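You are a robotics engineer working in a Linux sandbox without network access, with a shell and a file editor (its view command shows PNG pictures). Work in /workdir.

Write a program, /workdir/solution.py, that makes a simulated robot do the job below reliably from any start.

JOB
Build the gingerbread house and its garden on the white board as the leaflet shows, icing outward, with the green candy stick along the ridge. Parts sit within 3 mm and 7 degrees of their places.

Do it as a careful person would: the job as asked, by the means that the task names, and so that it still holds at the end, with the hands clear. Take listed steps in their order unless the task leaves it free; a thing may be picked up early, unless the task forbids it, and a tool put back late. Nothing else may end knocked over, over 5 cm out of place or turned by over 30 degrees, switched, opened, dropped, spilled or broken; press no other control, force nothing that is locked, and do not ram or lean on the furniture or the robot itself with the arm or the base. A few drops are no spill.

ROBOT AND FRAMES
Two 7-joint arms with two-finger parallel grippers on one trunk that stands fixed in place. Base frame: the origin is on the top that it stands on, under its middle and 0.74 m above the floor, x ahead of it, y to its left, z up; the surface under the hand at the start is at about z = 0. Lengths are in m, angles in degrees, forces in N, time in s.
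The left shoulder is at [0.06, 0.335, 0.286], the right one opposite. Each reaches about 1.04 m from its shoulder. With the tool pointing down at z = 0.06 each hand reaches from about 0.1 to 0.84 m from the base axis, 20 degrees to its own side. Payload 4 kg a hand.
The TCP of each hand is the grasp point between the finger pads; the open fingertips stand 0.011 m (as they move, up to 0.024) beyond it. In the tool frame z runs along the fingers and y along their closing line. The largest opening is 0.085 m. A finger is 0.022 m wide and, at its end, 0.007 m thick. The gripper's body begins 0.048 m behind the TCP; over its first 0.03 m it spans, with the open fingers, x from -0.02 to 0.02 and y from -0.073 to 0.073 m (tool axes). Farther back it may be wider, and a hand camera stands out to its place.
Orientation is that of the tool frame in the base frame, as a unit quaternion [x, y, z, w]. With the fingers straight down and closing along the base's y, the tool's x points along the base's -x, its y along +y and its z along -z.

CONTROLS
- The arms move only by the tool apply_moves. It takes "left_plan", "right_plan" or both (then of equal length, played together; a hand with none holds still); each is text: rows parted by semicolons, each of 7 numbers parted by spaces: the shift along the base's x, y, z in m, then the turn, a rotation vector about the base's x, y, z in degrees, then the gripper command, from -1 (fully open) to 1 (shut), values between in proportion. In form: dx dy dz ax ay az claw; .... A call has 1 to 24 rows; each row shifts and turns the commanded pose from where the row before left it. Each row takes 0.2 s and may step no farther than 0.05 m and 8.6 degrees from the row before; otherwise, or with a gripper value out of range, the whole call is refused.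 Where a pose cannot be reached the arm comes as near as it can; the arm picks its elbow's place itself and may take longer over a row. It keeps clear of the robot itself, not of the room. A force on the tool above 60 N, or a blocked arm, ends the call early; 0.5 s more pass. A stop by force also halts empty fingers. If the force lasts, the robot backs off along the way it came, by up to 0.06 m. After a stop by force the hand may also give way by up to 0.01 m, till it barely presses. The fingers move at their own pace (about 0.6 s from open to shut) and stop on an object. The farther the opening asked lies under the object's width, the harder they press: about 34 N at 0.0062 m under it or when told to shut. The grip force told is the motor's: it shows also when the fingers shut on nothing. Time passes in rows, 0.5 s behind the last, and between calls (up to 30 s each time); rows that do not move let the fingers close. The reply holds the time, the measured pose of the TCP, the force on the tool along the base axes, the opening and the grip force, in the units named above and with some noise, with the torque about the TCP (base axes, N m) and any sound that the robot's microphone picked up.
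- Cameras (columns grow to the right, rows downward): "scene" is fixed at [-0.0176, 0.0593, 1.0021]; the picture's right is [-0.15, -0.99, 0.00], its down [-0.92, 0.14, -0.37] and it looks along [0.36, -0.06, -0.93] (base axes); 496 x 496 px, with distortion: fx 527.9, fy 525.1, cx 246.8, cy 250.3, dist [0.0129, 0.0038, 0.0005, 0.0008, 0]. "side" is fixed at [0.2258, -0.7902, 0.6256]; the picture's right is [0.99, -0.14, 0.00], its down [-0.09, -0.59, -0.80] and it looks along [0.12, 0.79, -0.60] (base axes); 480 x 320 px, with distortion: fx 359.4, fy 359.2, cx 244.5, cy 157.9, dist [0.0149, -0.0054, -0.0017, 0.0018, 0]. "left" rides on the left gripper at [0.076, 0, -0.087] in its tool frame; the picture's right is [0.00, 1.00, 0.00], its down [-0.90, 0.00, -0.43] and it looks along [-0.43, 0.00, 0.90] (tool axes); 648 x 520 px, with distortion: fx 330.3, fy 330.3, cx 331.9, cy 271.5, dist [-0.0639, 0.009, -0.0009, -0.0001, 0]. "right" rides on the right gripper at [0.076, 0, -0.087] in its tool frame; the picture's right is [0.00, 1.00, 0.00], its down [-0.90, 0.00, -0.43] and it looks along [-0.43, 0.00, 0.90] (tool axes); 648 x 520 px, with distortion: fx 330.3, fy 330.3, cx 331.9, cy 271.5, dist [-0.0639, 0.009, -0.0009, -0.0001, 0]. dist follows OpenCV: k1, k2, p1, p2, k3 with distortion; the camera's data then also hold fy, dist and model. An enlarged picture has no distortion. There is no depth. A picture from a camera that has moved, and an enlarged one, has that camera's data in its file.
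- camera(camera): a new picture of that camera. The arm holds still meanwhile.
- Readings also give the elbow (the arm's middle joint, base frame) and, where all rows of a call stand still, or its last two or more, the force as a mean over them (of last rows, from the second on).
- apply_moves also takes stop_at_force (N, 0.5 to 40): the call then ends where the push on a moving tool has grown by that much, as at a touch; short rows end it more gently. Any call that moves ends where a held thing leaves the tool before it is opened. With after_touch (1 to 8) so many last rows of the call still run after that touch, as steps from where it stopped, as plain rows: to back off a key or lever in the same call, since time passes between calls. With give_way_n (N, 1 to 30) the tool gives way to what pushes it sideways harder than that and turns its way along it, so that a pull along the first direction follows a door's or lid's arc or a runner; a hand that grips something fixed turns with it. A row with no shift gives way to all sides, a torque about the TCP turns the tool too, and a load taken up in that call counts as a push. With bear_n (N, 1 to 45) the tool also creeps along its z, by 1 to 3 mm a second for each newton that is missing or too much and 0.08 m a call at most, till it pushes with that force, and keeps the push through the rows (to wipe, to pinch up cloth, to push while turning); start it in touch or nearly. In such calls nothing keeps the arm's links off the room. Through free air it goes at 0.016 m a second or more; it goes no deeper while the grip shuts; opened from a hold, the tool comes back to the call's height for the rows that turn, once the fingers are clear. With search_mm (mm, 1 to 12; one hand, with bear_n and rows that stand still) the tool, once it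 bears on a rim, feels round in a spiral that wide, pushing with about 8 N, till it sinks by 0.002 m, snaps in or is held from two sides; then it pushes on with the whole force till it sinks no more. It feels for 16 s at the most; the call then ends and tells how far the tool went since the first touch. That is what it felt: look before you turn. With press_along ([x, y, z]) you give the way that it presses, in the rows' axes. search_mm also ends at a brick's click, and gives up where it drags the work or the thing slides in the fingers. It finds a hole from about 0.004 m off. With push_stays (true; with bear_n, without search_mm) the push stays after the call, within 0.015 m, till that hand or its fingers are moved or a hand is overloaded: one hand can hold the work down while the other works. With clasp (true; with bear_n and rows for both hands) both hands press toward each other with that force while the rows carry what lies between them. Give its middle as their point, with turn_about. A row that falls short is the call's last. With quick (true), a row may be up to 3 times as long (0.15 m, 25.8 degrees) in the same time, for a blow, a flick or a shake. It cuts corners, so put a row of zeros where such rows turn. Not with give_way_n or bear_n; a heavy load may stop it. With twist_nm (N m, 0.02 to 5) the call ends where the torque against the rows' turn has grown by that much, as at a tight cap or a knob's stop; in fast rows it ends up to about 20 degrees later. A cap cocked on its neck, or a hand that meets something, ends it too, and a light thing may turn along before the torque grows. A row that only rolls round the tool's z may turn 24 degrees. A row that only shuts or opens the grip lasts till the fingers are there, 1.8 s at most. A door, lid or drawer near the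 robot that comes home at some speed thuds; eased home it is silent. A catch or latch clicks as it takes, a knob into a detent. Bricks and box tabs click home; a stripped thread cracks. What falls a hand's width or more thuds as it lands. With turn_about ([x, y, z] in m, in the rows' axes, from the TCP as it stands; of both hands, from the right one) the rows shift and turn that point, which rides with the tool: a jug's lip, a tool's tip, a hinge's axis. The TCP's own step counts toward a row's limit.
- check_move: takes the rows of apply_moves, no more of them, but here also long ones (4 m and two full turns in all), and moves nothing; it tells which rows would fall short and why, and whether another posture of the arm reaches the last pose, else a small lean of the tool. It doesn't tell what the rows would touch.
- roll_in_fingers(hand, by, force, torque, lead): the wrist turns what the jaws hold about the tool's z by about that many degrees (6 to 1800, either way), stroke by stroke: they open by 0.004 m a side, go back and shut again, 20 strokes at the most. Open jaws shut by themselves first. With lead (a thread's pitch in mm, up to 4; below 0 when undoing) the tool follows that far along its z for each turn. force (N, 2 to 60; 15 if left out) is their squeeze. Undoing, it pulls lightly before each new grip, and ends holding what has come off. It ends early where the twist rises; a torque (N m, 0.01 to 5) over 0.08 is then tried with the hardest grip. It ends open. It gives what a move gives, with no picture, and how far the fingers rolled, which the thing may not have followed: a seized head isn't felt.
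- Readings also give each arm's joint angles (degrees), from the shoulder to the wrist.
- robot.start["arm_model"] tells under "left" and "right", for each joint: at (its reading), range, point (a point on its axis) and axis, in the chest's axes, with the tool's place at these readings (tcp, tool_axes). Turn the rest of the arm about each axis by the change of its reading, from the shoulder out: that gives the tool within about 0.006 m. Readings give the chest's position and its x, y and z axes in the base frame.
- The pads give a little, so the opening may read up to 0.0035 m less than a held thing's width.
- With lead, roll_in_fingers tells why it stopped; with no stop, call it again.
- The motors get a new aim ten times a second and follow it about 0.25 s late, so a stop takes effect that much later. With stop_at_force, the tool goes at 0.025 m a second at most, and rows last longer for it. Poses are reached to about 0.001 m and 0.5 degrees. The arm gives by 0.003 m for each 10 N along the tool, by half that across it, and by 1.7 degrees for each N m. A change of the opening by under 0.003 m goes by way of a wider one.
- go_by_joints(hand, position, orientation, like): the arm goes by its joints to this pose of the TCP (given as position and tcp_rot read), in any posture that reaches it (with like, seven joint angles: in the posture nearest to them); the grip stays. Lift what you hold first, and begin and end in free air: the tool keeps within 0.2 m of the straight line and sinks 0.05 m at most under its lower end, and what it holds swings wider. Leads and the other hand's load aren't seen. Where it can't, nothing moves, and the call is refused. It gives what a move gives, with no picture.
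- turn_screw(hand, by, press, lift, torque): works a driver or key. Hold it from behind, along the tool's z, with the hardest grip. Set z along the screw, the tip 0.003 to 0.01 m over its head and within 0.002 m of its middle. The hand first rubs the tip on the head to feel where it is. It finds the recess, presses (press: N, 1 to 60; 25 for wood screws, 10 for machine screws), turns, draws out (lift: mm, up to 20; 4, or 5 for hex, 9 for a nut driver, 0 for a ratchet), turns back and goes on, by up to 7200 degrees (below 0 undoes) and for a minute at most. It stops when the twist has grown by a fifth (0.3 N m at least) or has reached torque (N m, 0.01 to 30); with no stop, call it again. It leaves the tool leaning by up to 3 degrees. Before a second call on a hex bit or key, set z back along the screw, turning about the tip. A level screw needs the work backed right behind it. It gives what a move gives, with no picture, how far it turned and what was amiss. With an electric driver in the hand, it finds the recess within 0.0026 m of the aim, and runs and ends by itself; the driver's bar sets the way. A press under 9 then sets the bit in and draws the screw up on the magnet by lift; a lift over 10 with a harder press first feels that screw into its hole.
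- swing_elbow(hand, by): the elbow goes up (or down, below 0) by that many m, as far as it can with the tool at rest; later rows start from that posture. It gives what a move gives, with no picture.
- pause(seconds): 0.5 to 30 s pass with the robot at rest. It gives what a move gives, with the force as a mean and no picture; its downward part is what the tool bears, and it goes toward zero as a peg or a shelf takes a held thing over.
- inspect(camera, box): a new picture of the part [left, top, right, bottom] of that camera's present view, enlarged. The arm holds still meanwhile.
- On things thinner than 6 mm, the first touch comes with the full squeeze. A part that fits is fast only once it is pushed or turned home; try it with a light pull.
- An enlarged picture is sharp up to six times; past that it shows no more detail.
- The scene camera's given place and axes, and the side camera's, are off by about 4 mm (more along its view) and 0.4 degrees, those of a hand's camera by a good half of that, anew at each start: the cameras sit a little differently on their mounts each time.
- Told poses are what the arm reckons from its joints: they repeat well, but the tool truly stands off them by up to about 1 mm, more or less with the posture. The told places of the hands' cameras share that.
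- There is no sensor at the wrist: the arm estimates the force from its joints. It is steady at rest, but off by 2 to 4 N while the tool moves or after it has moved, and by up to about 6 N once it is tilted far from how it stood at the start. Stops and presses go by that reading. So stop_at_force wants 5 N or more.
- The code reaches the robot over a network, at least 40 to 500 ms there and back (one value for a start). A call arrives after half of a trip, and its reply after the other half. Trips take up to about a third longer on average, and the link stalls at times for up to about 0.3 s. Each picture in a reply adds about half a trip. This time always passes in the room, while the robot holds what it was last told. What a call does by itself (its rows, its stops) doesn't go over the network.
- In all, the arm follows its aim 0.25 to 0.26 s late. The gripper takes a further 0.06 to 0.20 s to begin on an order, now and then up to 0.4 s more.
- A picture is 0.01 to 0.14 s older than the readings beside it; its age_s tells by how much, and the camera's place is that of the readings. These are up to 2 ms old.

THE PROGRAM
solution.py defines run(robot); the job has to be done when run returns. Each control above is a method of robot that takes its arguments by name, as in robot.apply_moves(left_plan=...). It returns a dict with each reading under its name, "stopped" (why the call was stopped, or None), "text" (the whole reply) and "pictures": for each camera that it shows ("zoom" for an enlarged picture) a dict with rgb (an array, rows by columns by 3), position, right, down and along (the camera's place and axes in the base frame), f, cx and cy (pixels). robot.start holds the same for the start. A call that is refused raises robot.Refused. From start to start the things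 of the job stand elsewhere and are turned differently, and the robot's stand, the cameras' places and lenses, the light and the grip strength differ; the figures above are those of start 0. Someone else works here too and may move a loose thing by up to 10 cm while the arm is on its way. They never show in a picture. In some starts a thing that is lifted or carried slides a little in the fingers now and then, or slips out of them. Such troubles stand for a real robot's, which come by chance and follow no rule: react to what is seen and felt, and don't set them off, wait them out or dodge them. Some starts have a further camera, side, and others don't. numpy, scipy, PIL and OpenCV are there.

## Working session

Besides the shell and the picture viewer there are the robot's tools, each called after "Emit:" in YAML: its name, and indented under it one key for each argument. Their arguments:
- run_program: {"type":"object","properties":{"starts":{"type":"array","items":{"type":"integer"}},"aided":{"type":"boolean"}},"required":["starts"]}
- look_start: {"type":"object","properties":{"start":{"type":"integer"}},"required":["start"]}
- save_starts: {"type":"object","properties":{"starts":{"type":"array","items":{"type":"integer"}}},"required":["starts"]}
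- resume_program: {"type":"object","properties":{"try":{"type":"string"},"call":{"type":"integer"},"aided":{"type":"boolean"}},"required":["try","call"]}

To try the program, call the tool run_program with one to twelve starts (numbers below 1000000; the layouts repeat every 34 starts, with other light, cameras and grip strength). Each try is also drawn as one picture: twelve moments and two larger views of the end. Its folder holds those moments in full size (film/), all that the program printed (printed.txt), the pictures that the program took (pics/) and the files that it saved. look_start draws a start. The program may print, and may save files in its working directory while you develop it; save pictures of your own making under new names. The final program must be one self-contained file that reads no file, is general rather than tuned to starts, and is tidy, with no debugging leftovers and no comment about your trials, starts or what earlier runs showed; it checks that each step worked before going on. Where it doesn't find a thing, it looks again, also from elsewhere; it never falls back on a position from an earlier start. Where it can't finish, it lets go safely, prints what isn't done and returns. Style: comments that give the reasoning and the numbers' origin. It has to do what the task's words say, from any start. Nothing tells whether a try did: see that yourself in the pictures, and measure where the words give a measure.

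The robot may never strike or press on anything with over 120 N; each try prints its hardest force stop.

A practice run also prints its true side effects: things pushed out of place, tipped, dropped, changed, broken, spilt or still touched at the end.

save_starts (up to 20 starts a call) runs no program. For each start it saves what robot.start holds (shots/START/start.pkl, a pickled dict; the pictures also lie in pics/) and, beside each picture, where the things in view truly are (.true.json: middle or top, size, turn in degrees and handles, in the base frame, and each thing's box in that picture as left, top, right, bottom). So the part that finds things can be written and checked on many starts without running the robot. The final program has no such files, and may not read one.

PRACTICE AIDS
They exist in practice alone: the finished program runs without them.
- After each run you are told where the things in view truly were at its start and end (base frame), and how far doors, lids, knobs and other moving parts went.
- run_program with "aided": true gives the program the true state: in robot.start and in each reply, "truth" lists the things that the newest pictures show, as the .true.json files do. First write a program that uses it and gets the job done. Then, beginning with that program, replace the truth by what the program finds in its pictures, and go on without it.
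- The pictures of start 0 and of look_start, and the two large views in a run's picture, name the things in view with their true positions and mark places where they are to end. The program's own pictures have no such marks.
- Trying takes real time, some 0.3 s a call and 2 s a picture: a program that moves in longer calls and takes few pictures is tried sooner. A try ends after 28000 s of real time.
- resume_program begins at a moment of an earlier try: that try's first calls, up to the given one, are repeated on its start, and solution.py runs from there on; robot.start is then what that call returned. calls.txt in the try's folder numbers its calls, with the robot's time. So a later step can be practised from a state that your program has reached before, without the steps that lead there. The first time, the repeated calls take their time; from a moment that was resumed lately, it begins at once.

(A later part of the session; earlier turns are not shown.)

```bash
cd /workdir; cat src/i_hands.py
```

```text
# ---------------------------------------------------------------- moving and looking

FINE = (2.5, 1.2, 0.7, 0.5)  # the rounds of a fit that starts within some 3 mm
COARSE = (8, 3, 1.5, 0.8, 0.5)  # and of one that starts within 15 mm


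class Hands:
    """The robot's controls, with the room's model kept up to date."""

    def __init__(self, robot):
        self.robot, self.room = robot, Room(robot.start)
        self.scene, self.scene_error = None, np.eye(4)

    def call(self, control, **arguments):
        reply = getattr(self.robot, control)(**arguments)
        for arm in self.room.arms:
            if arm.name + "_position" in reply:
                arm.read(reply)
        return reply

    def watch(self, arm, alarmed):
        """Makes sure after a move that the arm still has its load. A light grip can read as none, so the camera decides."""
        part, before = arm.load, arm.load.local
        if arm.grip > 15 and part.kind not in LYING and 2 < arm.width < 2 * PLATE:
            part.squash(1, (arm.width - 0.25) / (2 * PLATE))
            arm.held_width = arm.width
        gone = arm.width < arm.held_width - 2.5
        if not gone and arm.grip < min(1.2, arm.held_grip / 2) + 0.8 * alarmed:
            gone = self.refit([self.look(arm)], gripped(part, 3, 3), 0) < 0.6
            part.local, arm.held_grip = before, 0.0
        if gone:
            part.lose()
            arm.load = None
            raise Failed("it slipped out of the fingers")

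    @staticmethod
    def plan(arm, poses):
        rows = [np.r_[step(a, b) * (0.001, 0.001, 0.001, 1, 1, 1), arm.claw] for a, b in zip(poses, poses[1:])]
        return {arm.name + "_plan": ";".join(" ".join(f"{value:.5f}" for value in row) for row in rows)}

    def play(self, arm, poses, **options):
        """Goes through the poses, a row each; tells why it stopped, if it did."""
        while len(poses) > 1:
            stopped = self.call("apply_moves", **self.plan(arm, poses[:25]), **options)["stopped"]
            alarmed = "left the tool" in (stopped or "")
            if arm.load:
                self.watch(arm, alarmed)
            if stopped and not alarmed:
                return stopped
            nearest = 1 + np.argmin([sum(apart(arm.T, T)) for T in poses[1:25]])
            poses = [arm.T] + poses[nearest:] if alarmed else poses[24:]
        return None

    def slide(self, arm, *targets, pace=20.0, **options):
        """Goes in straight lines, pace mm a row. Steps count from the measured pose, so errors don't add up."""
        poses = [arm.T]
        for target in targets:
            start, (distance, angle) = poses[-1], apart(poses[-1], target)
            count = int(max(distance / pace, angle / 5)) + 1
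            poses += [moved(start, step(start, target) * (k + 1) / count) for k in range(count)]
        return self.play(arm, poses, **options)

    def fingers(self, arm, opening):
        arm.claw = 1 - 2 * opening / 85
        self.play(arm, [arm.T, arm.T])

    def grip(self, arm, part, grasp):
        """Closes on the part, and tells whether it is there.

        The fingers press harder the further they are sent under its width: 1.6 mm give about 2 N, and 6 mm about
        15 N. Gingerbread gets the least that holds it. Now and then the fingers meet it with the full squeeze all the
        same, and dent it down to the opening that was asked; so they go no deeper, and no more often, than needed.
        Sent under 6 mm they always come that way, so a plate is asked for no less than 6.2 mm.
        """
        opening, axis = arm.width, np.abs(grasp.T[:3, 1]).argmax()
        width = grasp.width * part.scale[axis]
        gentle = part.kind not in LYING and width > 6.4
        asked = max(min(grasp.width - 1.6, width - 1), 6.2) if gentle else max(width - 6, 0)
        for attempt in range(6 if asked == 6.2 else 4):
            if attempt:
                asked = max(min(asked - 0.3, arm.width - 1), 6.2)
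                self.fingers(arm, opening)
            self.fingers(arm, asked)
            print(" grip", round(width, 1), round(asked, 1), round(arm.width, 1), arm.grip)
            if asked == 6.2 and arm.grip > 15:
                self.fingers(arm, 0)  # the plate is flattened now, and would fall out of that opening
            elif arm.width > width + 1 or gentle and arm.grip > 7.5:
                self.call("pause", seconds=2)  # now and then the fingers are late, or overshoot and come back
                print(" paused", round(arm.width, 1), arm.grip)
            if arm.grip > (2.2 if asked == 6.2 else 1.1) or not gentle:
                break
        if not (max(width - 5, 2) < arm.width < width + 2 and arm.grip > 1.1):
            return False
        if gentle and asked > 6.2:
            part.squash(axis, arm.width / grasp.width)
        return True

    def back_off(self, arm):
        """Draws the open fingers straight back, slowly while they are beside the part."""
        self.slide(arm, arm.T @ shift(z=-10), arm.T @ shift(z=-BACK), pace=12)

    def reaches(self, arm, poses):
        """Asks the robot whether it can follow these poses from where it is."""
        chosen = [poses[k] for k in np.unique(np.linspace(0, len(poses) - 1, 25).round().astype(int))]
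        try:
            return not self.call("check_move", **self.plan(arm, chosen)).get(f"{arm.name} hand would fall short")
        except self.robot.Refused:
            return False

    def by_joints(self, arm, goal):
        """In pieces of at most 50 degrees, so that the tool stays near the way that was found free."""
        for q in np.linspace(arm.q, goal, int(np.abs(goal - arm.q).max() / 50) + 2)[1:]:
            T = arm.chain.forward(q)[0][0]
            try:
                reply = self.call("go_by_joints", hand=arm.name, position=(T[:3, 3] / 1000).tolist(),
                                  orientation=Rotation.from_matrix(T[:3, :3]).as_quat().tolist(), like=q.tolist())
            except self.robot.Refused as refusal:
                raise NoWay(f"the {arm.name} arm refused its way: {refusal}")
            if arm.load:
                self.watch(arm, bool(reply["stopped"]))
            if reply["stopped"]:
                raise Failed(f"the {arm.name} arm was stopped: {reply['stopped']}")

    def travel(self, arm, goal, opening=None):
        """Takes the arm to a posture on a free way. The other one is parked first, unless it holds something."""
        other = self.room.other(arm)
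        if goal is not arm.parked and not other.load:
            self.park(other)
        if opening and opening < arm.width - 2:
            self.fingers(arm, opening)
        way = self.room.route(arm, arm.q, goal, arm.width, arm.load, self.room.furniture() + other.boxes(other.q))

        # Rows are much faster than go_by_joints. Each leg starts and ends slowly, so no corner is cut.
        postures = [arm.q]
        for a, b in zip(way, way[1:]):
            tools = arm.chain.forward(np.linspace(a, b, 21))[0]
            distance, angle = 20 * np.max([apart(*pair) for pair in zip(tools, tools[1:])], 0)
            count = int(1.3 * max(distance / 48, angle / 8.2)) + 2
            part = np.arange(1, count + 1) / count
            postures += list(a + (part - 0.28 * np.sin(2 * np.pi * part) / (2 * np.pi))[:, None] * (b - a))
        poses = list(arm.chain.forward(np.array(postures))[0])
        if self.reaches(arm, poses):
            stopped = self.play(arm, poses)
            if stopped:
                raise Failed(f"the {arm.name} arm was stopped: {stopped}")
        else:
            for q in way[1:]:
                self.by_joints(arm, q)
        if not near(arm.T, poses[-1], 8, 3):
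            raise Failed(f"the {arm.name} arm fell short")
        if opening and opening > arm.width + 1:
            self.fingers(arm, opening)

    def park(self, arm):
        if not near(arm.T, arm.chain.forward(arm.parked)[0][0], 20, 10):
            self.travel(arm, arm.parked)

    def look(self, source, box=None):
        """A picture from an arm's camera or from a named one; enlarged, if a box is given."""
        name = source if isinstance(source, str) else source.name
        reply = self.call("camera", camera=name) if box is None else self.call("inspect", camera=name, box=box)
        view = View(reply["pictures"][name if box is None else "zoom"], source)
        if view.arm:
            source.follow(view.T)
            view.T, view.tool, view.width = view.T @ source.mount_error, source.T, source.width
        elif name == "scene":
            view.T = self.scene_error @ view.T
            self.scene = self.scene if box else view
        return view

    def closer(self, view, centre, radius):
        """An enlarged picture of a ball of this radius, by the camera that took the plain view."""
        seen = apply(inv(view.T), centre)
        half = np.minimum(view.f * radius / seen[2] * view.size / view.size[1], view.size / 2)
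        middle = np.clip(view.pixels(seen), half, view.size - half)
        return self.look(view.source, [int(value) for value in np.r_[middle - half, middle + half]])

    def visit(self, arms, points, distance, tilts=(0, 15, 30), **wishes):
        """A picture of the points from the camera of one of these arms."""
        options = [(cost, arm, q) for arm in arms
                   for cost, q in self.room.viewpoints(arm, points, distance, tilts, **wishes)[:3]]
        for _, arm, q in sorted(options, key=lambda option: option[0]):
            try:
                self.travel(arm, q)
                return self.look(arm)
            except NoWay as trouble:
                print(trouble)
        raise NoWay("no arm finds a place to look from")

    def fit(self, views, loose, widths, shaky=(), sigma=(), bare=False):
        """Fits things to the views and leaves them where they fit best.

        loose lists a thing, a frame on its base, and how far it may shift along and turn about that
        frame's axes (sigmas). The shaky views share an error of their pose, of about sigma; that is fitted
        too, by the finger pads in them. What stands on a thing counts with it, unless that is fitted bare.
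        """
        things, known = [thing for thing, _, _ in loose], self.room.known()
        tracked = things + [t for t in known if t.base in things and t not in things and not bare]
        rest = [t for t in known if t not in tracked]
        before = [thing.local for thing in things]
        grippers = [[(shape(v.width), v.tool) for shape in (finger_pads, finger_bodies)] if v.arm else [] for v in views]
        for view, bodies in zip(views, grippers):
            bodies += [(gripper_shape(arm.width), arm.T) for arm in self.room.arms if arm.load and arm is not view.arm]

        def scene(x, k):
            for i, (thing, frame, _) in enumerate(loose):
                thing.local = frame @ small(x[6 * i:6 * i + 6]) @ inv(frame) @ before[i]
            seen = inv(views[k].T @ small(x[-6:]) if views[k] in shaky else views[k].T)
            bodies = [(t.shape, t.T) for t in tracked] + grippers[k] + [(t.shape, t.T) for t in rest]
            return [(shape, seen @ T) for shape, T in bodies] + [(self.room.backdrop, seen)]

        sigmas = np.maximum(np.concatenate([s for _, _, s in loose] + [sigma]), 1e-3)
        fit = Fit(views, scene, len(tracked) + bool(shaky), sigmas, widths)
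        scene(fit.x, 0)
        fit.of = {thing: fit.support(k) for k, thing in enumerate(tracked)}
        for view in shaky:
            view.T = view.T @ small(fit.x[-6:])
        return fit

    def refit(self, views, loose, least, widths=FINE, **options):
        """Fits one thing and tells how well the pictures support it. Under least, it is left as it was."""
        thing, before = loose[0], loose[0].local
        share, length = self.fit(views, [loose], widths, **options).of[thing]
        support = share * min(length / 25, 1)  # a few stray millimetres of edge prove nothing
        print("  refit", thing.kind, round(share, 2), round(length), step(before, thing.local).round(1))
        if support < least:
            thing.local = before
        return support
```

```bash
cd /workdir; cat src/j_survey.py
```

```text
# ---------------------------------------------------------------- finding the things

def standing(thing, spread):
    """A thing on the table, for fit: it may be off by spread mm. The arm errs by 0.5 mm and 0.1 degrees."""
    return thing, thing.local, (spread, spread, 0.6, 0.1, 0.1, spread / 4)


def adrift(part, distance, angle):
    """A part that may be off in any direction."""
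    return part, part.local @ shift(*part.shape.middle), (distance,) * 3 + (angle,) * 3


def resting(part, distance, angle):
    """A part that lies on something: it may be off along that, but not into it."""
    return part, shift(*apply(part.local, part.shape.middle)), (distance, distance, 0.4, 0.5, 0.5, angle)


def slotted(part):
    """A part in a slot or hole: 0.5 mm of play lets it shift and lean a little."""
    if part.kind in LYING and abs(part.T[2, 2]) < 0.7:  # nothing holds the stick lengthwise on the ridge
        return part, part.local @ shift(*part.shape.middle), (0.5, 0.5, 2.0, 0.5, 0.5, 0)
    if part.kind in LYING:
        return part, part.local, (0.4, 0.4, 0.2, 2.0, 2.0, 8.0 * (part.kind == "cane"))
    return part, part.local, (0.4, 0.4, 0.5 if part.kind == "roof" else 0.1, 1.0, 0.1, 0.5)


def gripped(part, distance, angle):
    """A part between the pads: it can slide along them and turn about their closing line. Held by its
    narrow or round sides, it can also rock."""
    closing, rocking = np.abs(part.local[1, :3]), 3.0 if part.base.held_width > 20 else 0.15
    return (part, pose(part.local[:3, :3], (0, 0, 15)),
            np.r_[0.15 + distance * (1 - closing), rocking + angle * closing])


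def outline_points(thing):
    """A dozen points on a thing, to tell how much of it is in sight."""
    corners = thing.shape.corners
    return apply(thing.T, corners[np.linspace(0, len(corners) - 1, 12).astype(int)])


def settled(part, T, heights):
    """The pose in which the part lies flat at one of these heights, if that is what T was measured as; else T."""
    T, middle = level(T) if part.kind in ROUND and abs(T[2, 2]) < 0.7 else T, shift(*part.shape.middle)
    for lying, height in itertools.product(LYING.get(part.kind, FLAT), heights):
        ground = T @ inv(lying)
        rest = flat(*ground[:2, 3], yaw_of(ground), height) @ lying
        if near(rest @ middle, T @ middle, 3, 6):
            return rest
    return T


OBLIQUE = (-45, -30, -15, 45, 60, 75)  # tilts of the hand that give a view from 30 to 60 degrees off the vertical


class Survey(Hands):

    def search(self, view):
        pole = [(vec(-15 - 0.14 * z, 0, z), 70 if z < 120 else 25) for z in range(40, 700, 15)]
        return Search(view, pole + [s for arm in self.room.arms if arm is not view.arm for s in arm.spheres()])

    def spot(self, search, thing, last=None):
        """Puts the thing where it fits the picture best, and tells how well; 1 is enough to be sure of it.

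        If its last pose is given, it is looked for within the 10 cm by which someone may have moved it.
        """
        leaflet, found = thing.kind == "leaflet", [(0.0, thing.T)]

        def allowed(places):
            yaw = np.radians(places[:, 2])
            normals = np.c_[0.866 * np.sin(yaw), -0.866 * np.cos(yaw), np.full(len(yaw), 0.5)]
            seen = (unit(search.view.T[:3, 3] - places * (1, 1, 0)) * normals).sum(1) > (0.45 if leaflet else -1)
            if last is None:
                return seen
            return seen & (np.linalg.norm(places[:, :2] - last[:2, 3], axis=1) < 140) & (np.cos(yaw - np.radians(yaw_of(last))) > 0.3)

        for score, place in search.best(probes_for(thing, self.room.on(thing)), 30 if leaflet else 20, 5, allowed):
            thing.put(flat(*place, REST_HEIGHT[thing.kind]))
            support = self.fit([search.view], [standing(thing, 20)], (5, 5, 3, 2, 1)).support()[0]
            found.append((score + 0.5 * support if leaflet else (score + 2 * support) / 2.3, thing.T))
        merit, T = max(found, key=lambda item: item[0])
        thing.put(T)
        return merit

    def overviews(self, distance):
        """Pictures of the table, for as long as more are wanted: the scene camera's, then the hands' from above."""
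        for arm in sorted(self.room.arms, key=lambda arm: arm.T[2, 3]):
            if arm.T[2, 3] < 220 and self.reaches(arm, [arm.T, shift(z=70) @ arm.T]):
                self.slide(arm, shift(z=70) @ arm.T)
            self.park(arm)
        yield self.look("scene")
        for x, y in ((420, 0), (300, 350), (300, -350), (120, 150), (120, -150)):
            try:
                yield self.visit(self.room.arms, vec((x, y, 0)), distance, without=self.room.known())
            except NoWay as trouble:
                print(trouble)

    def find_furniture(self):
        room, away = self.room, flat(5000, 0, 0)
        for kind in ("board", "large rack", "small rack", "leaflet"):
            room.things[kind] = thing = Thing(kind, away)
            room.parts += [Thing(part, T, thing, rack_seat(kind, part, T)) for part, T in RACK_PLACES.get(kind, [])]
        best = {thing: (0.0, away) for thing in room.things.values()}
        for view in self.overviews(560):
            search = self.search(view)
            for thing in sorted(best, key=lambda thing: best[thing][0] < 1):
                if best[thing][0] < 1:
                    best[thing] = max(best[thing], (self.spot(search, thing), thing.T), key=lambda item: item[0])
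                    thing.put(best[thing][1])
                    print("found", thing.kind, round(best[thing][0], 2), thing.T[:2, 3].round(), round(yaw_of(thing.T)))
                if best[thing][0] >= 1:
                    search.cover([thing] + room.on(thing))
            if min(merit for merit, _ in best.values()) >= 1:
                return
        for thing, (merit, _) in best.items():
            if merit < 0.6:
                raise Failed(f"the {thing.kind} can't be found")

    def examine(self, arms, base):
        """Measures the board or a rack from close above. From afar, it looks much the same from both ends."""
        for _ in range(3):
            view, tries = self.visit(arms, base.T[None, :3, 3], 300, without=self.room.parts), []
            for T in spun(base.T, 2):
                base.put(T)
                tries.append((self.fit([view], [standing(base, 10)], (8, 5, 3) + FINE).support()[0], base.T))
            print("examine", base.kind, [round(m, 2) for m, _ in tries])
            support, T = max(tries, key=lambda item: item[0])
            base.put(T)
            if support > 0.65:
                return view
            self.spot(self.search(view), base)
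        raise Failed(f"the {base.kind} can't be made out")

    def survey(self):
        room = self.room
        rise = {arm: max(380 - arm.T[2, 3], 0) for arm in room.arms}
        plans = [self.plan(arm, [shift(z=z) @ arm.T for z in np.linspace(0, rise[arm], 6)]) for arm in room.arms]
        self.call("apply_moves", **plans[0], **plans[1])
        self.find_furniture()
        room.unknown = []

        # Each hand looks at the board and at the nearer rack, which also tells how its camera sits.
        board, racks = room.things["board"], [room.things["large rack"], room.things["small rack"]]
        if sum(np.linalg.norm(a.chain.shoulder - r.T[:3, 3]) - np.linalg.norm(a.chain.shoulder - o.T[:3, 3])
               for a, r, o in zip(room.arms, racks, racks[::-1])) > 0:
            racks.reverse()
        for arm, rack in zip(room.arms, racks):
            views = [self.examine([arm], base) for base in (board, rack)]
            # A hand's camera sits about 2 mm and 0.25 degrees off its told place.
            fit = self.fit(views, [standing(board, 5), standing(rack, 5)], (5, 3) + FINE, views, (2, 2, 2, 0.3, 0.3, 0.3))
            arm.mount_error = small(fit.x[-6:])
            print("calibrated", arm.name, fit.x[-6:].round(2), np.round([fit.of[board][0], fit.of[rack][0]], 2))
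        # What the hands have measured shows the scene camera's error, which is twice that.
        loose = [standing(base, 1) for base in [board] + racks] + [standing(room.things["leaflet"], 15)]
        told = self.scene.T
        fit = self.fit([self.scene], loose, (8, 5, 3, 2, 1), [self.scene], (5, 5, 8, 0.5, 0.5, 0.5))
        self.scene_error = self.scene.T @ inv(told)
        print("scene", fit.x[-6:].round(1), [round(fit.of[t][0], 2) for t in room.things.values()], fit.x[[0, 1, 6, 7, 12, 13, 18, 19]].round(1))
        lollipop = Thing("lollipop", np.eye(4))
        lollipop.lose()
        room.parts.append(lollipop)
        self.find_lollipop(lollipop, next(self.overviews(0)))

    def look_over(self):
        """Clears the scene camera's view, and finds again whatever of the board, racks and leaflet was moved."""
        search, strays = self.search(next(self.overviews(0))), []
        for thing in self.room.things.values():
            old = thing.T
            staying = self.fit([search.view], [standing(thing, 4)], COARSE[1:-1]).support()[0]
            self.spot(search, thing, old)
            support = self.fit([search.view], [standing(thing, 1)], COARSE[2:-1]).support()[0]
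            print("over", thing.kind, round(staying, 2), round(support, 2), np.round(apart(old, thing.T)))
            if support > staying - 0.03 and not near(old, thing.T, *((25, 8) if thing.kind == "leaflet" else (9, 3))):
                strays.append(thing)
            else:
                thing.put(old)
        for thing in strays:
            if thing.kind != "leaflet":
                view = self.visit(self.room.arms, thing.T[None, :3, 3], 300, without=self.room.parts)
                self.refit([view], standing(thing, 8), 0.6, COARSE)

    def locate(self, base, view, bare=False):
        """Measures the board or a rack anew in a hand's view; the arms' errors differ by 3 mm between postures.

        The parts on it help to find it, but lean a little; its openings are best measured bare.
        """
        if self.refit([view], standing(base, 3), 0.7, COARSE) < 0.7:
            raise Failed(f"the {base.kind} isn't where it was")
        if bare:
            self.refit([view], standing(base, 1), 0.7, FINE[1:], bare=True)

    def align(self, view, base):
        """Corrects the view's pose by the board or rack in it, so that it can be used together with others."""
        before = base.local
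        self.refit([view], (base, before, (2.5, 2.5, 2, 0.3, 0.3, 0.6)), 0.6, COARSE)
        correction, base.local = before @ inv(base.local), before
        view.T, view.tool = correction @ view.T, correction @ view.tool
        return view

    def find_lollipop(self, part, view):
        """Finds the yellow head, on the table or on a rack, and then the white stick that leaves it."""
        search = self.search(view)
        for pixel, area in search.blobs("yellow")[:3]:
            base = next((t for t in self.room.things.values() if t.kind != "leaflet" and
                         (np.abs(apply(inv(t.T), view.on_level(pixel, t.T[2, 3] + 13))[:2]) < t.shape.corners.max(0)[:2]).all()), None)
            head = view.on_level(pixel, 13 + (base.T[2, 3] if base else 0))
            if not 0.1 < area / (np.pi * (13 * view.f / apply(inv(view.T), head)[2]) ** 2) < 1.6:
                continue
            if view.f / apply(inv(view.T), head)[2] < 1:
                return self.find_lollipop(part, self.closer(view, head, 110))
            poses = [shift(*head) @ turn(z=yaw) @ turn(y=-tilt) @ shift(z=-67)
                     for tilt in (81, 180) for yaw in range(0, 360, 3)]
            stick = grid([0], [0], range(2, 50, 3))
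            along = np.array([apply(T, stick) for T in poses])
            sideways = unit(np.cross(along[:, -1] - along[:, 0], along[:, 0] - view.T[:3, 3]))[:, None]
            light = [np.log(view.colours(view.project(along + d * sideways))[..., 2] + 8) for d in (0, -6, 6)]
            ridge = (light[0] - np.maximum(light[1], light[2])).clip(-0.1, 0.3).mean(1)
            part.put(poses[ridge.argmax()])
            fit = self.fit([view], [(part, shift(*head), (3, 3, 1, 2, 2, 3))], (3, 1.5, 0.8, 0.5))
            print("lollipop", head.round(), ridge.max().round(2), part.T[:3, 2].round(2), fit.x.round(1), np.round(fit.of[part], 2))
            if fit.of[part][0] > 0.5:
                part.lost = False
                return True
        return False

    def strays(self, view):
        room = self.room
        bodies = [(thing.shape, thing.T) for thing in room.known()] + [(room.backdrop, np.eye(4))]
        if view.arm:
            bodies += [(shape(view.width), view.tool) for shape in (finger_pads, finger_bodies)]
        return Strays(self.search(view), bodies)

    def two_views(self, centre, distance, base):
        """Pictures of a spot from above and from some 45 degrees off that."""
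        points, tilts = centre + grid((-15, 15), (-15, 15), (5,)), OBLIQUE + (0, 15, 30)
        first = self.visit(self.room.arms, points, distance, tilts, liking=lambda sight: -sight[:, 2] ** 3)
        way = unit(centre - first.T[:3, 3])
        second = self.visit(self.room.arms, points, distance, tilts,
                            liking=lambda sight: (4 - 4 * sight @ way).clip(0, 1) * (-1.4 * sight[:, 2]).clip(0, 1))
        return [self.align(view, base) for view in (first, second)]

    def face_up(self, part, view):
        """A large plate has the same outline from both sides; the icing tells which one is seen."""
        middle = part.shape.middle
        points = apply(part.T, middle + grid(np.linspace(-0.5, 0.5, 25), [0], np.linspace(-0.4, 0.4, 25)) * 2 * middle[2])
        logs = np.log(view.colours(view.project(points)[None])[0] + 8)
        brown = logs[:, 0] - logs[:, 2]
        iced = (brown < 0.6 * np.percentile(brown, 70)).mean() > 0.03
        if iced != (apply(inv(part.T), view.T[:3, 3])[1] < 0):
            part.local = part.local @ turn(z=180)

    def make_out(self, part, centre):
        """Measures a lost part near centre, and tells whether it is there."""
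        room, last, middle = self.room, part.T, shift(*part.shape.middle)
        base = min((t for t in room.things.values() if t.kind != "leaflet"), key=lambda t: np.linalg.norm(t.T[:3, 3] - centre))
        views = self.two_views(centre, 170 + part.shape.radius, base)

        # It may stand in an opening, where hardly any bare ground shows behind it; else its silhouette tells its pose.
        places = room.openings_near(part, centre)
        poses = [room.frame(seat) @ T for seat, T in places]
        for T in silhouettes([self.strays(view) for view in views], part.shape, centre)[1]:
            if not any(near(T @ middle, other @ middle, 3, 8) for other in poses):
                poses += spun(T, 2 if part.kind == "door" else 1)
        tries, part.lost = [], False
        for k, T in enumerate(poses):
            part.put(T)
            self.fit(views, [adrift(part, 3, 6)], COARSE[:3])
            fit = self.fit(views, [adrift(part, 1, 2)], FINE[1:])
            share, length = fit.of[part]
            tries.append((share * min(length / (3 * part.shape.radius), 1) + 0.03 * (k < len(places)), part.T))
        support, T = max(tries, key=lambda item: item[0])
        print(" made out", part.kind, np.round([s for s, _ in tries], 2), T[:3, 3].round(), T[2, :3].round(2))
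        if support < 0.75:
            part.put(last)
            part.lose()
            return False

        over = (np.abs(apply(inv(base.T) @ T, part.shape.middle)[:2]) < base.shape.corners.max(0)[:2] + 20).all()
        part.put(settled(part, T, (0, base.T[2, 3])), base if over else None)
        if part.kind in ("wall", "door gable", "window gable", "roof"):
            self.face_up(part, max(views, key=lambda view: abs(unit(apply(inv(T @ middle), view.T[:3, 3]))[1])))
        for seat, place in sorted(places, key=lambda item: apart(room.frame(item[0]) @ item[1], part.T)[1] // 20):
            local = inv(room.frame(seat)) @ part.T
            error = (local - place)[:3, 3]
            if (np.linalg.norm(np.cross(error, seat.way)) < 3 and -3 < -error @ seat.way < seat.depth
                    and local[:3, 2] @ place[:3, 2] > 0.98):
                part.local = place if part.kind not in LYING and near(local, place, 2, 5) else local
                part.base, part.seat = room.things[seat.base], seat
                break
        return True

    def find(self, part):
        """Looks for a lost part: around its last place, in the openings there, and then all over the table."""
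        last, tried = apply(part.T, part.shape.middle), []
        nearby = self.closer(self.scene, last * (1, 1, 0), 250)
        for view in itertools.chain([nearby], self.overviews(450)):
            strays = self.strays(view)
            places = sorted(strays.places(part.shape), key=lambda place: np.linalg.norm(place - last))[:6]
            rated = [(silhouettes([strays], part.shape, place)[0][0] + np.linalg.norm(place - last) / 500, place) for place in places]
            if view is nearby and self.room.openings_near(part, last):
                rated.append((1.2, last))
            print(" strays", [(round(m, 1), p.round()) for m, p in rated])
            for misfit, place in sorted(rated, key=lambda item: item[0])[:3]:
                if misfit < 3 and all(np.linalg.norm(place - other) > 25 for other in tried):
                    tried.append(place)
                    try:
                        if self.make_out(part, place):
                            return
                    except NoWay as trouble:
                        print(f"looking for the {part.kind}: {trouble}")
        raise NoWay("it can't be found")
```

```bash
cd /workdir; cat src/k_job.py
```

```text
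# ---------------------------------------------------------------- the job

def faces_camera(part):
    """Whether this is a plate that is held across, by its side edges, so that the hand's camera sees its face."""
    sight = unit(apply(part.local, part.shape.middle) - HAND_CAMERA[:3, 3])
    return part.kind not in LYING and abs(part.local[1, 0]) > 0.7 and abs(sight @ part.local[:3, 1]) > 0.25


def sidesteps(part, seat):
    """Where a part is tried in turn, off its aim in its own axes. The chamfers catch it from about 1.5 mm away."""
    if part.kind in LYING:
        rings = arc(0, 0, 2.2, 0, 600, 6) + arc(0, 0, 4.2, 0, 1296, 10) if seat.depth > 10 else []
        return [(0, 0, 0)] + [(x, y, 0) for x, y in rings]
    if part.kind == "roof" and seat.base == "board":
        return [(0, 0, 0), (0, 0, 1.5), (0, 0, -1.5), (1.2, 0, 0), (-1.2, 0, 0), (0, 0, 3)]
    return [(0, y, 0) for y in (0, 0.9, -0.9, 1.8, -1.8)]


class Job(Survey):

    def take(self, part, stop):
        """Grips the part where it stands or lies, or in the other hand, and frees it."""
        arm, grasp, holder = stop.arm, stop.grasp, part.base if part.base in self.room.arms else None
        if not holder:
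            part.put(stop.T, part.base)
        self.travel(arm, stop.before, grasp.opening(True))
        view = self.look(arm)
        if part.base and not holder:
            self.locate(part.base, view, bare=not any(part.seat in seats for seats in STEPS))
        seated = part.seat and part.base and (part.kind in LYING or any(near(part.local, T, 1.5, 3) for T in part.seat.poses))
        least = 0.25 if seated else 0.55  # gingerbread hardly stands out from a rack's wood
        if self.refit([view], slotted(part) if seated else adrift(part, 2, 1) if holder else resting(part, 2, 1), least, FINE if seated else COARSE) < least:
            if not holder:
                part.lose()
            raise Failed("it isn't where it was")
        target = part.T @ grasp.T
        if not near(arm.T @ shift(z=BACK), target, 12, 12):
            raise Failed("it lies differently than it seemed from afar")
        stopped = (self.slide(arm, target @ shift(z=8 - BACK), target @ shift(z=-6), pace=5, stop_at_force=10)
                   or self.slide(arm, target, pace=3, stop_at_force=10))
        print(" at", step(arm.T, target).round(1))
        if not near(arm.T, target, 3, 2.5):
            self.back_off(arm)
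            raise Failed(f"the fingers didn't get there: {stopped}")
        if not self.grip(arm, part, grasp):
            closed = arm.width
            self.fingers(arm, grasp.opening(True))
            self.back_off(arm)
            raise Failed(f"the fingers closed to {closed:.1f} mm")

        # The pads square the part and centre it.
        out, error = self.room.way_out(part.seat), step(inv(grasp.T), inv(arm.T) @ part.T)
        part.local, part.base, part.seat = moved(inv(grasp.T), error * (1, 0, 1, 0, 1, 0)), arm, None
        arm.load, arm.held_width, arm.held_grip = part, arm.width, arm.grip
        part.done, part.slid, part.false_alarms = False, not seated, 0
        if holder:
            holder.load = None
            self.fingers(holder, holder.held_width + 8)
            self.back_off(holder)
        elif self.slide(arm, shift(*out) @ arm.T, pace=5, stop_at_force=20):
            arm.load = None
            part.lose()
            self.fingers(arm, grasp.opening(False))
            self.back_off(arm)
            raise Failed("it doesn't come free")

    def slide_of(self, arm, view):
        """Measures how far a plate that faces the hand's camera has slid along its height, and takes that into account.

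        The view errs by up to 1.5 mm and 2.5 degrees, and doesn't tell the plate's distance.
        """
        part, before, tries = arm.load, arm.load.local, []
        for slide in (0, 5, -5, 10, -10):
            part.local = before @ shift(z=slide)
            support, length = self.fit([view], [(part, part.local @ shift(z=18), (0.2, 0.02, 3, 3, 0.5, 1))], FINE).of[part]
            tries.append((support, part.local) if length > 50 else (0.85 * (slide == 0), before))  # the house may hide it
            if tries[-1][0] > 0.94:
                break
        support, found = max(tries, key=lambda item: item[0])
        _, _, slide, lean, _, _ = step(np.eye(4), inv(before) @ found)
        part.slid = support < 0.8 - 0.15 * part.false_alarms
        part.local = before if part.slid else found if abs(lean) > 3 else before @ shift(z=slide * (abs(slide) > 2))
        print(" slide", round(support, 2), round(length), step(np.eye(4), inv(before) @ found).round(1))
        return np.inf if part.slid else apart(before, part.local)[0]

    def still_held(self, arm, view, allowed):
        """Whether the hand's own camera shows the part in the fingers as expected, within allowed mm.

        Mostly it sees the part edge on, or from above; that tells of a slide, but doesn't measure it.
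        """
        part, before, candy = arm.load, arm.load.local, arm.load.kind in LYING
        if faces_camera(part):
            return self.slide_of(arm, view) < np.inf
        support, length = self.fit([view], [gripped(part, 1, 2.5 if candy else 1)], FINE).of[part]
        pads = shift(z=15)
        distance, angle = apart(pads, part.local @ inv(before) @ pads)
        allowed += candy + part.false_alarms
        part.local = before
        part.slid = length > 20 and (support < 0.6 - 0.2 * part.false_alarms or distance > allowed
                                     or angle > allowed * (4 if candy or arm.held_width > 20 else 1.3))
        print(" held", round(support, 2), round(length), round(distance, 1), round(angle, 1), part.slid)
        return not part.slid

    def measure_load(self, arm):
        """Holds the part up to the scene camera, which measures it from the side against a finger."""
        part, before = arm.load, arm.load.local
        for q in self.room.showings(arm, self.scene)[:30:10]:
            self.travel(arm, q)
            own = self.look(arm)
            side = self.closer(self.scene, apply(part.T, part.shape.middle), part.shape.radius + 35)
            side.arm, side.tool, side.width = arm, arm.T, arm.width
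            fingers = self.fit([side], [], COARSE, [side], (5, 5, 3, 0.05, 0.05, 0.2)).support()
            print("  fingers", np.round(fingers, 2))
            for _ in range(2):
                self.refit([side, own], gripped(part, 5, 8), 0, COARSE[:3])
            if fingers[0] > 0.6 and self.refit([side, own], gripped(part, 1, 1), 0, FINE, shaky=[side],
                                               sigma=(1, 1, 2, 0, 0, 0.2)) > 0.75:
                middle = shift(*part.shape.middle)
                part.slid, part.false_alarms = False, (part.false_alarms + 1) * near(before @ middle, part.local @ middle, 1.5, 3)
                print(" measured", step(before @ shift(*part.shape.middle), part.local @ shift(*part.shape.middle)).round(1))
                return
            part.local = before
        raise Failed("it can't be made out in the fingers")

    def aim(self, part, stop, height=0.0, aside=(0, 0, 0)):
        """The tool's pose that holds the part this high over its seat, and aside of it in the part's own axes."""
        over = self.room.frame(stop.seat) @ shift(*-height * stop.seat.way) @ stop.release
        return over @ stop.place @ shift(*aside) @ inv(part.local)

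    def shortfall(self, part, stop):
        """How far the part has still to go into its seat; a roof is measured at its holes."""
        point = vec(0, 0, 36.7 * (part.kind == "roof"))
        way = self.room.frame(stop.seat)[:3, :3] @ stop.seat.way
        return (apply(self.aim(part, stop) @ part.local, point) - apply(part.T, point)) @ way

    def line_up(self, part, stop, aside):
        """Brings the part to 2 mm before its seat. The arm stops up to 1 mm off; each step takes out what the last one left."""
        way = self.room.frame(stop.seat)[:3, :3] @ stop.seat.way
        for height in (9, 5.5, 2, 4, 2):
            target = self.aim(part, stop, stop.seat.depth + height, aside)
            if self.slide(stop.arm, target, pace=3, stop_at_force=7) or not near(stop.arm.T, target, 3, 2.5):
                print("  early stop", height)
                return False
            miss = step(part.T, target @ part.local)[:3]
            if height == 2 and np.linalg.norm(np.cross(miss, way)) < 0.5:
                break
        print("  line", np.round(aside, 1), miss.round(1))
        return True

    def push(self, part, stop, aside):
        """Lowers the part from there, and tells whether it went home.

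        Gingerbread is held so lightly that it slides in the fingers when it meets a rim, and the hand goes on.
        """
        arm, seat = stop.arm, stop.seat
        enough = max(seat.depth - 9, 3) if part.kind in LYING else 3  # from this near, it drops home when it is let go
        if faces_camera(part):
            # The fingers are close to the foot here, so it must not slide far: a first push only tries the slot.
            guided = seat.depth - stop.release[2, 3]
            enough = guided - 3.5
            self.slide(arm, self.aim(part, stop, guided - 5.5, aside), pace=2.5, stop_at_force=7)
            if self.slide_of(arm, self.look(arm)) > 2 and self.shortfall(part, stop) > enough:
                return False
        self.slide(arm, self.aim(part, stop, -1, aside), pace=2.5 if seat.depth < 30 else 4, stop_at_force=7)
        view, short = self.look(arm), self.shortfall(part, stop)
        print(" in", round(short, 1), step(arm.T, self.aim(part, stop)).round(1))
        if part.kind == "roof" and seat.base == "board":
            # A roof that lies on the lugs only rocks between the pads; the view tells its gap to 0.6 mm.
            held = part.local
            self.locate(self.room.things["board"], view)
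            support = self.refit([view], (part, pose(held[:3, :3], (0, 0, 15)), (1, 0.3, 1, 2, 1, 1)), 0)
            short, part.local = self.shortfall(part, stop), held
            print("  gap", round(short, 1))
            return support > 0.6 and short < 1.5
        return self.still_held(arm, view, 3.5) and self.shortfall(part, stop) < enough

    def insert(self, part, stop, view):
        """Puts the part into its seat; after a miss it is tried a little to the side. Tells whether it is fully home."""
        arm, seat, asides = stop.arm, stop.seat, sidesteps(part, stop.seat)
        fingers, fixed = Solids(gripper_boxes(arm.width + 4)), Solids(self.room.furniture())
        for _ in asides:
            if not self.still_held(arm, view, 1.6):
                raise Failed("it has slid in the fingers")
            aside = asides[part.misses % len(asides)]
            gap, gap_aside = (fingers.gaps(self.aim(part, stop, 0, a) @ fingers.T, fixed)[0] for a in ((0, 0, 0), aside))
            if gap < -1.5 or not near(arm.T, self.aim(part, stop, seat.depth + HOVER), 30, 25):
                raise Failed("it has shifted too far in the fingers")
            if gap_aside > min(gap - 1, 2.5):
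                if self.line_up(part, stop, aside) and self.push(part, stop, aside):
                    return True
                # Halfway down a cross slot it can't fall any more, and mostly drops home once it is let go.
                if seat.depth > 50 and self.shortfall(part, stop) < 35:
                    return False
                way = self.room.frame(seat)[:3, :3] @ seat.way
                self.slide(arm, shift(*way * (self.shortfall(part, stop) - seat.depth - HOVER)) @ arm.T, pace=5)
                view = self.look(arm)
                # Seen edge on, the slide of an upright plate can't be ruled out.
                part.slid = not faces_camera(part) and (part.slid or part.kind not in LYING and part.kind != "roof")
            part.misses += 1
            if part.slid:
                break
        raise Failed("it didn't go in")

    def leave(self, part, stop):
        arm, seat, base = stop.arm, stop.seat, self.room.things.get(stop.seat.base)
        self.travel(arm, stop.before)
        view = self.look(arm)
        if base:
            self.locate(base, view, bare=stop.place[2, 3] <= 0 and seat.depth < 30)
        home = self.insert(part, stop, view)
        arm.load, part.local, part.base, part.seat, part.slid, part.misses = None, stop.place, base, seat, False, 0
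        self.fingers(arm, stop.grasp.opening(False))
        self.back_off(arm)
        self.verify(part, self.look(arm), home)

    def verify(self, part, view, went_home):
        """Makes sure that a part which was let go sits in its seat; from further sides, while that isn't clear."""
        place, base, middle = part.local, part.base, shift(*part.shape.middle)
        views = [self.align(view, base) if base else view]

        def sits():
            """The job allows 3 mm and 7 degrees. Sideways the seat holds the part; there, more is an error of sight."""
            error = step(place @ middle, part.local @ middle)
            free = place[:3, 2] if part.kind == "stick" else part.seat.way
            print(" verify", len(views), error.round(1))
            return abs(error[:3] @ free) < 2.4 and np.linalg.norm(error[:3]) < 3.8 and np.linalg.norm(error[3:]) < 6

        least = 0.8 if base is self.room.things["board"] else 0.3  # gingerbread hardly stands out from a rack's wood
        if not (base and went_home and self.refit(views, slotted(part), least) > least and sits()):
            for _ in range(2):
                part.local, normal, last = place, part.T[:3, 0 if part.kind == "stick" else 1], views[-1].T[:3, 2]
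                view = self.visit(self.room.arms, outline_points(part), 210, OBLIQUE + (0, 15, 30), without=[part],
                                  liking=lambda sight: (0.5 + 0.5 * np.abs(sight @ normal)) * (1 - (sight @ last).clip(0) ** 4))
                views.append(self.align(view, base) if base else view)
                tries = []
                for height in (0, 10, 30):
                    part.local = shift(*-part.seat.way * height) @ place
                    tries.append((self.refit(views, adrift(part, 3, 4), 0, COARSE if tries else FINE), part.local))
                    if tries[-1][0] > 0.9:
                        break
                support, part.local = max(tries, key=lambda item: item[0])
                if support > 0.8:
                    break
            if support < 0.6:
                part.local = place
                part.lose()
                raise Failed("it isn't where it was let go")
        if sits():
            part.done = any(part.seat in seats for seats in STEPS)
            if part.kind not in LYING:
                part.local = place

    def install(self, seat, parts):
        """Fills the seat with one of the parts. After any trouble, it plans anew from what is then known."""
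        room, surprised = self.room, False
        parts = [part for part in parts if not part.done]
        for _ in range(14):
            stop = None
            try:
                for arm in room.arms:
                    if arm.load and arm.load.slid:
                        self.measure_load(arm)
                if surprised or all(part.lost for part in parts):
                    self.look_over()
                if all(part.lost for part in parts):
                    self.find(parts[0])
                    parts[0].done = parts[0].seat is seat and any(near(parts[0].local, T, 2.4, 6) for T in seat.poses)
                    if parts[0].done:
                        return True
                cost, part, stops = room.choose([part for part in parts if not part.lost], seat)
                print("plan", seat.name, round(cost, 1), [(s.task, s.arm.name, s.seat and s.seat.name) for s in stops][1:],
                      stops[0].grasp.width, stops[0].grasp.T[:3, 2].round(2), apply(stops[0].grasp.T, vec(0, 0, 24)).round())
                parts, surprised = [part], False
                for stop in stops:
                    if stop.task == "take":
                        self.take(part, stop)
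                    elif stop.task == "offer":
                        self.travel(stop.arm, stop.before)
                    elif stop.task == "leave":
                        self.leave(part, stop)
                    if stop.task == "leave" or part.slid:
                        break
                if part.done:
                    return True
            except Failed as trouble:
                print(f"!! {seat.name}: {trouble}")
                if isinstance(trouble, NoWay) and surprised:
                    return False
                surprised = not parts[0].slid
                if stop and surprised and not parts[0].lost:
                    room.setbacks.append((stop.arm, stop.T @ stop.grasp.T))
        return False

    def review(self):
        """Looks at the whole board from two sides; later steps could have disturbed what was built before."""
        board, parts = self.room.things["board"], [part for part in self.room.parts if part.done]
        points, seen = np.array([apply(p.T, p.shape.middle) for p in parts]), {}
        for side in (1, -1):
            best = board.T[:3, :3] @ unit(vec(0.5 * side, 0.6, -1))
            view = self.visit(self.room.arms, points, 280, (-15, 0, 15, 30, 45, 60), without=parts,
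                              liking=lambda sight: (sight @ best).clip(0) ** 3)
            self.locate(board, view)
            fit = self.fit([view], [standing(board, 0.5)], FINE[2:])
            for part in parts:
                share, length = fit.of[part]
                if length > 30 and share >= seen.get(part, (0, None))[0]:
                    seen[part] = share, view
            print("review", [(p.kind[:6], round(fit.of[p][0], 2), round(fit.of[p][1])) for p in parts])
        for part, (share, view) in seen.items():
            if share < 0.5:
                part.done = False
                self.verify(part, view, True)

    def put_down(self, arm):
        """Leaves what the arm holds where it is safe: in an opening of a rack, or just over a free spot of the table."""
        room, part = self.room, arm.load
        held = [Grasp(inv(part.local), arm.held_width, 0)]
        seats = [seat for seat in room.spare_seats(part) if seat.base not in ("board", None)]
        for spot in room.free_spots(part):
            poses = [T @ pose(part.T[:3, :3], (0, 0, 0)) @ shift(*-part.shape.middle) for T in spun(spot, 8)]
            seats.append(Seat("the table", part.kind, [shift(z=-apply(T, part.shape.corners)[:, 2].min()) @ T for T in poses],
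                              0, releases=[shift(z=2), shift(z=15)], base=None))
        for seat in seats:
            for _, (stop,) in sorted(room.placings(part, seat, seat.poses, held), key=lambda plan: plan[0])[:2]:
                try:
                    self.leave(part, stop)
                except Failed as trouble:
                    print(f"putting the {part.kind} down: {trouble}")
                if not arm.load:
                    return

    def open_seats(self):
        filled = [part.seat for part in self.room.parts if part.done]
        return [left for seats in STEPS for left in [[seat for seat in seats if seat not in filled]] if left]

    def build(self):
        """Takes the leaflet's steps in their order; a step that fails ends the job, since later ones rest on it."""
        for _ in range(2):
            for seats in self.open_seats():
                for seat, parts in self.room.order(seats):
                    if not self.install(seat, parts):
                        return
            try:
                self.review()
            except Failed as trouble:
                print(f"checking the house: {trouble}")
            if not self.open_seats():
                return

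    def clear(self):
        """Empties the hands and takes them away."""
        for arm in sorted(self.room.arms, key=lambda arm: arm.T[2, 3]):
            try:
                if arm.load:
                    self.put_down(arm)
                self.park(arm)
            except Failed as trouble:
                print(f"clearing the {arm.name} hand: {trouble}")


def run(robot):
    job = Job(robot)
    try:
        job.survey()
        job.build()
    except Failed as trouble:
        print(f"stopped: {trouble}")
    job.clear()
    left = [seat.name for seats in job.open_seats() for seat in seats]
    print("not done: " + ", ".join(left) if left else "the house and its garden are built")
```

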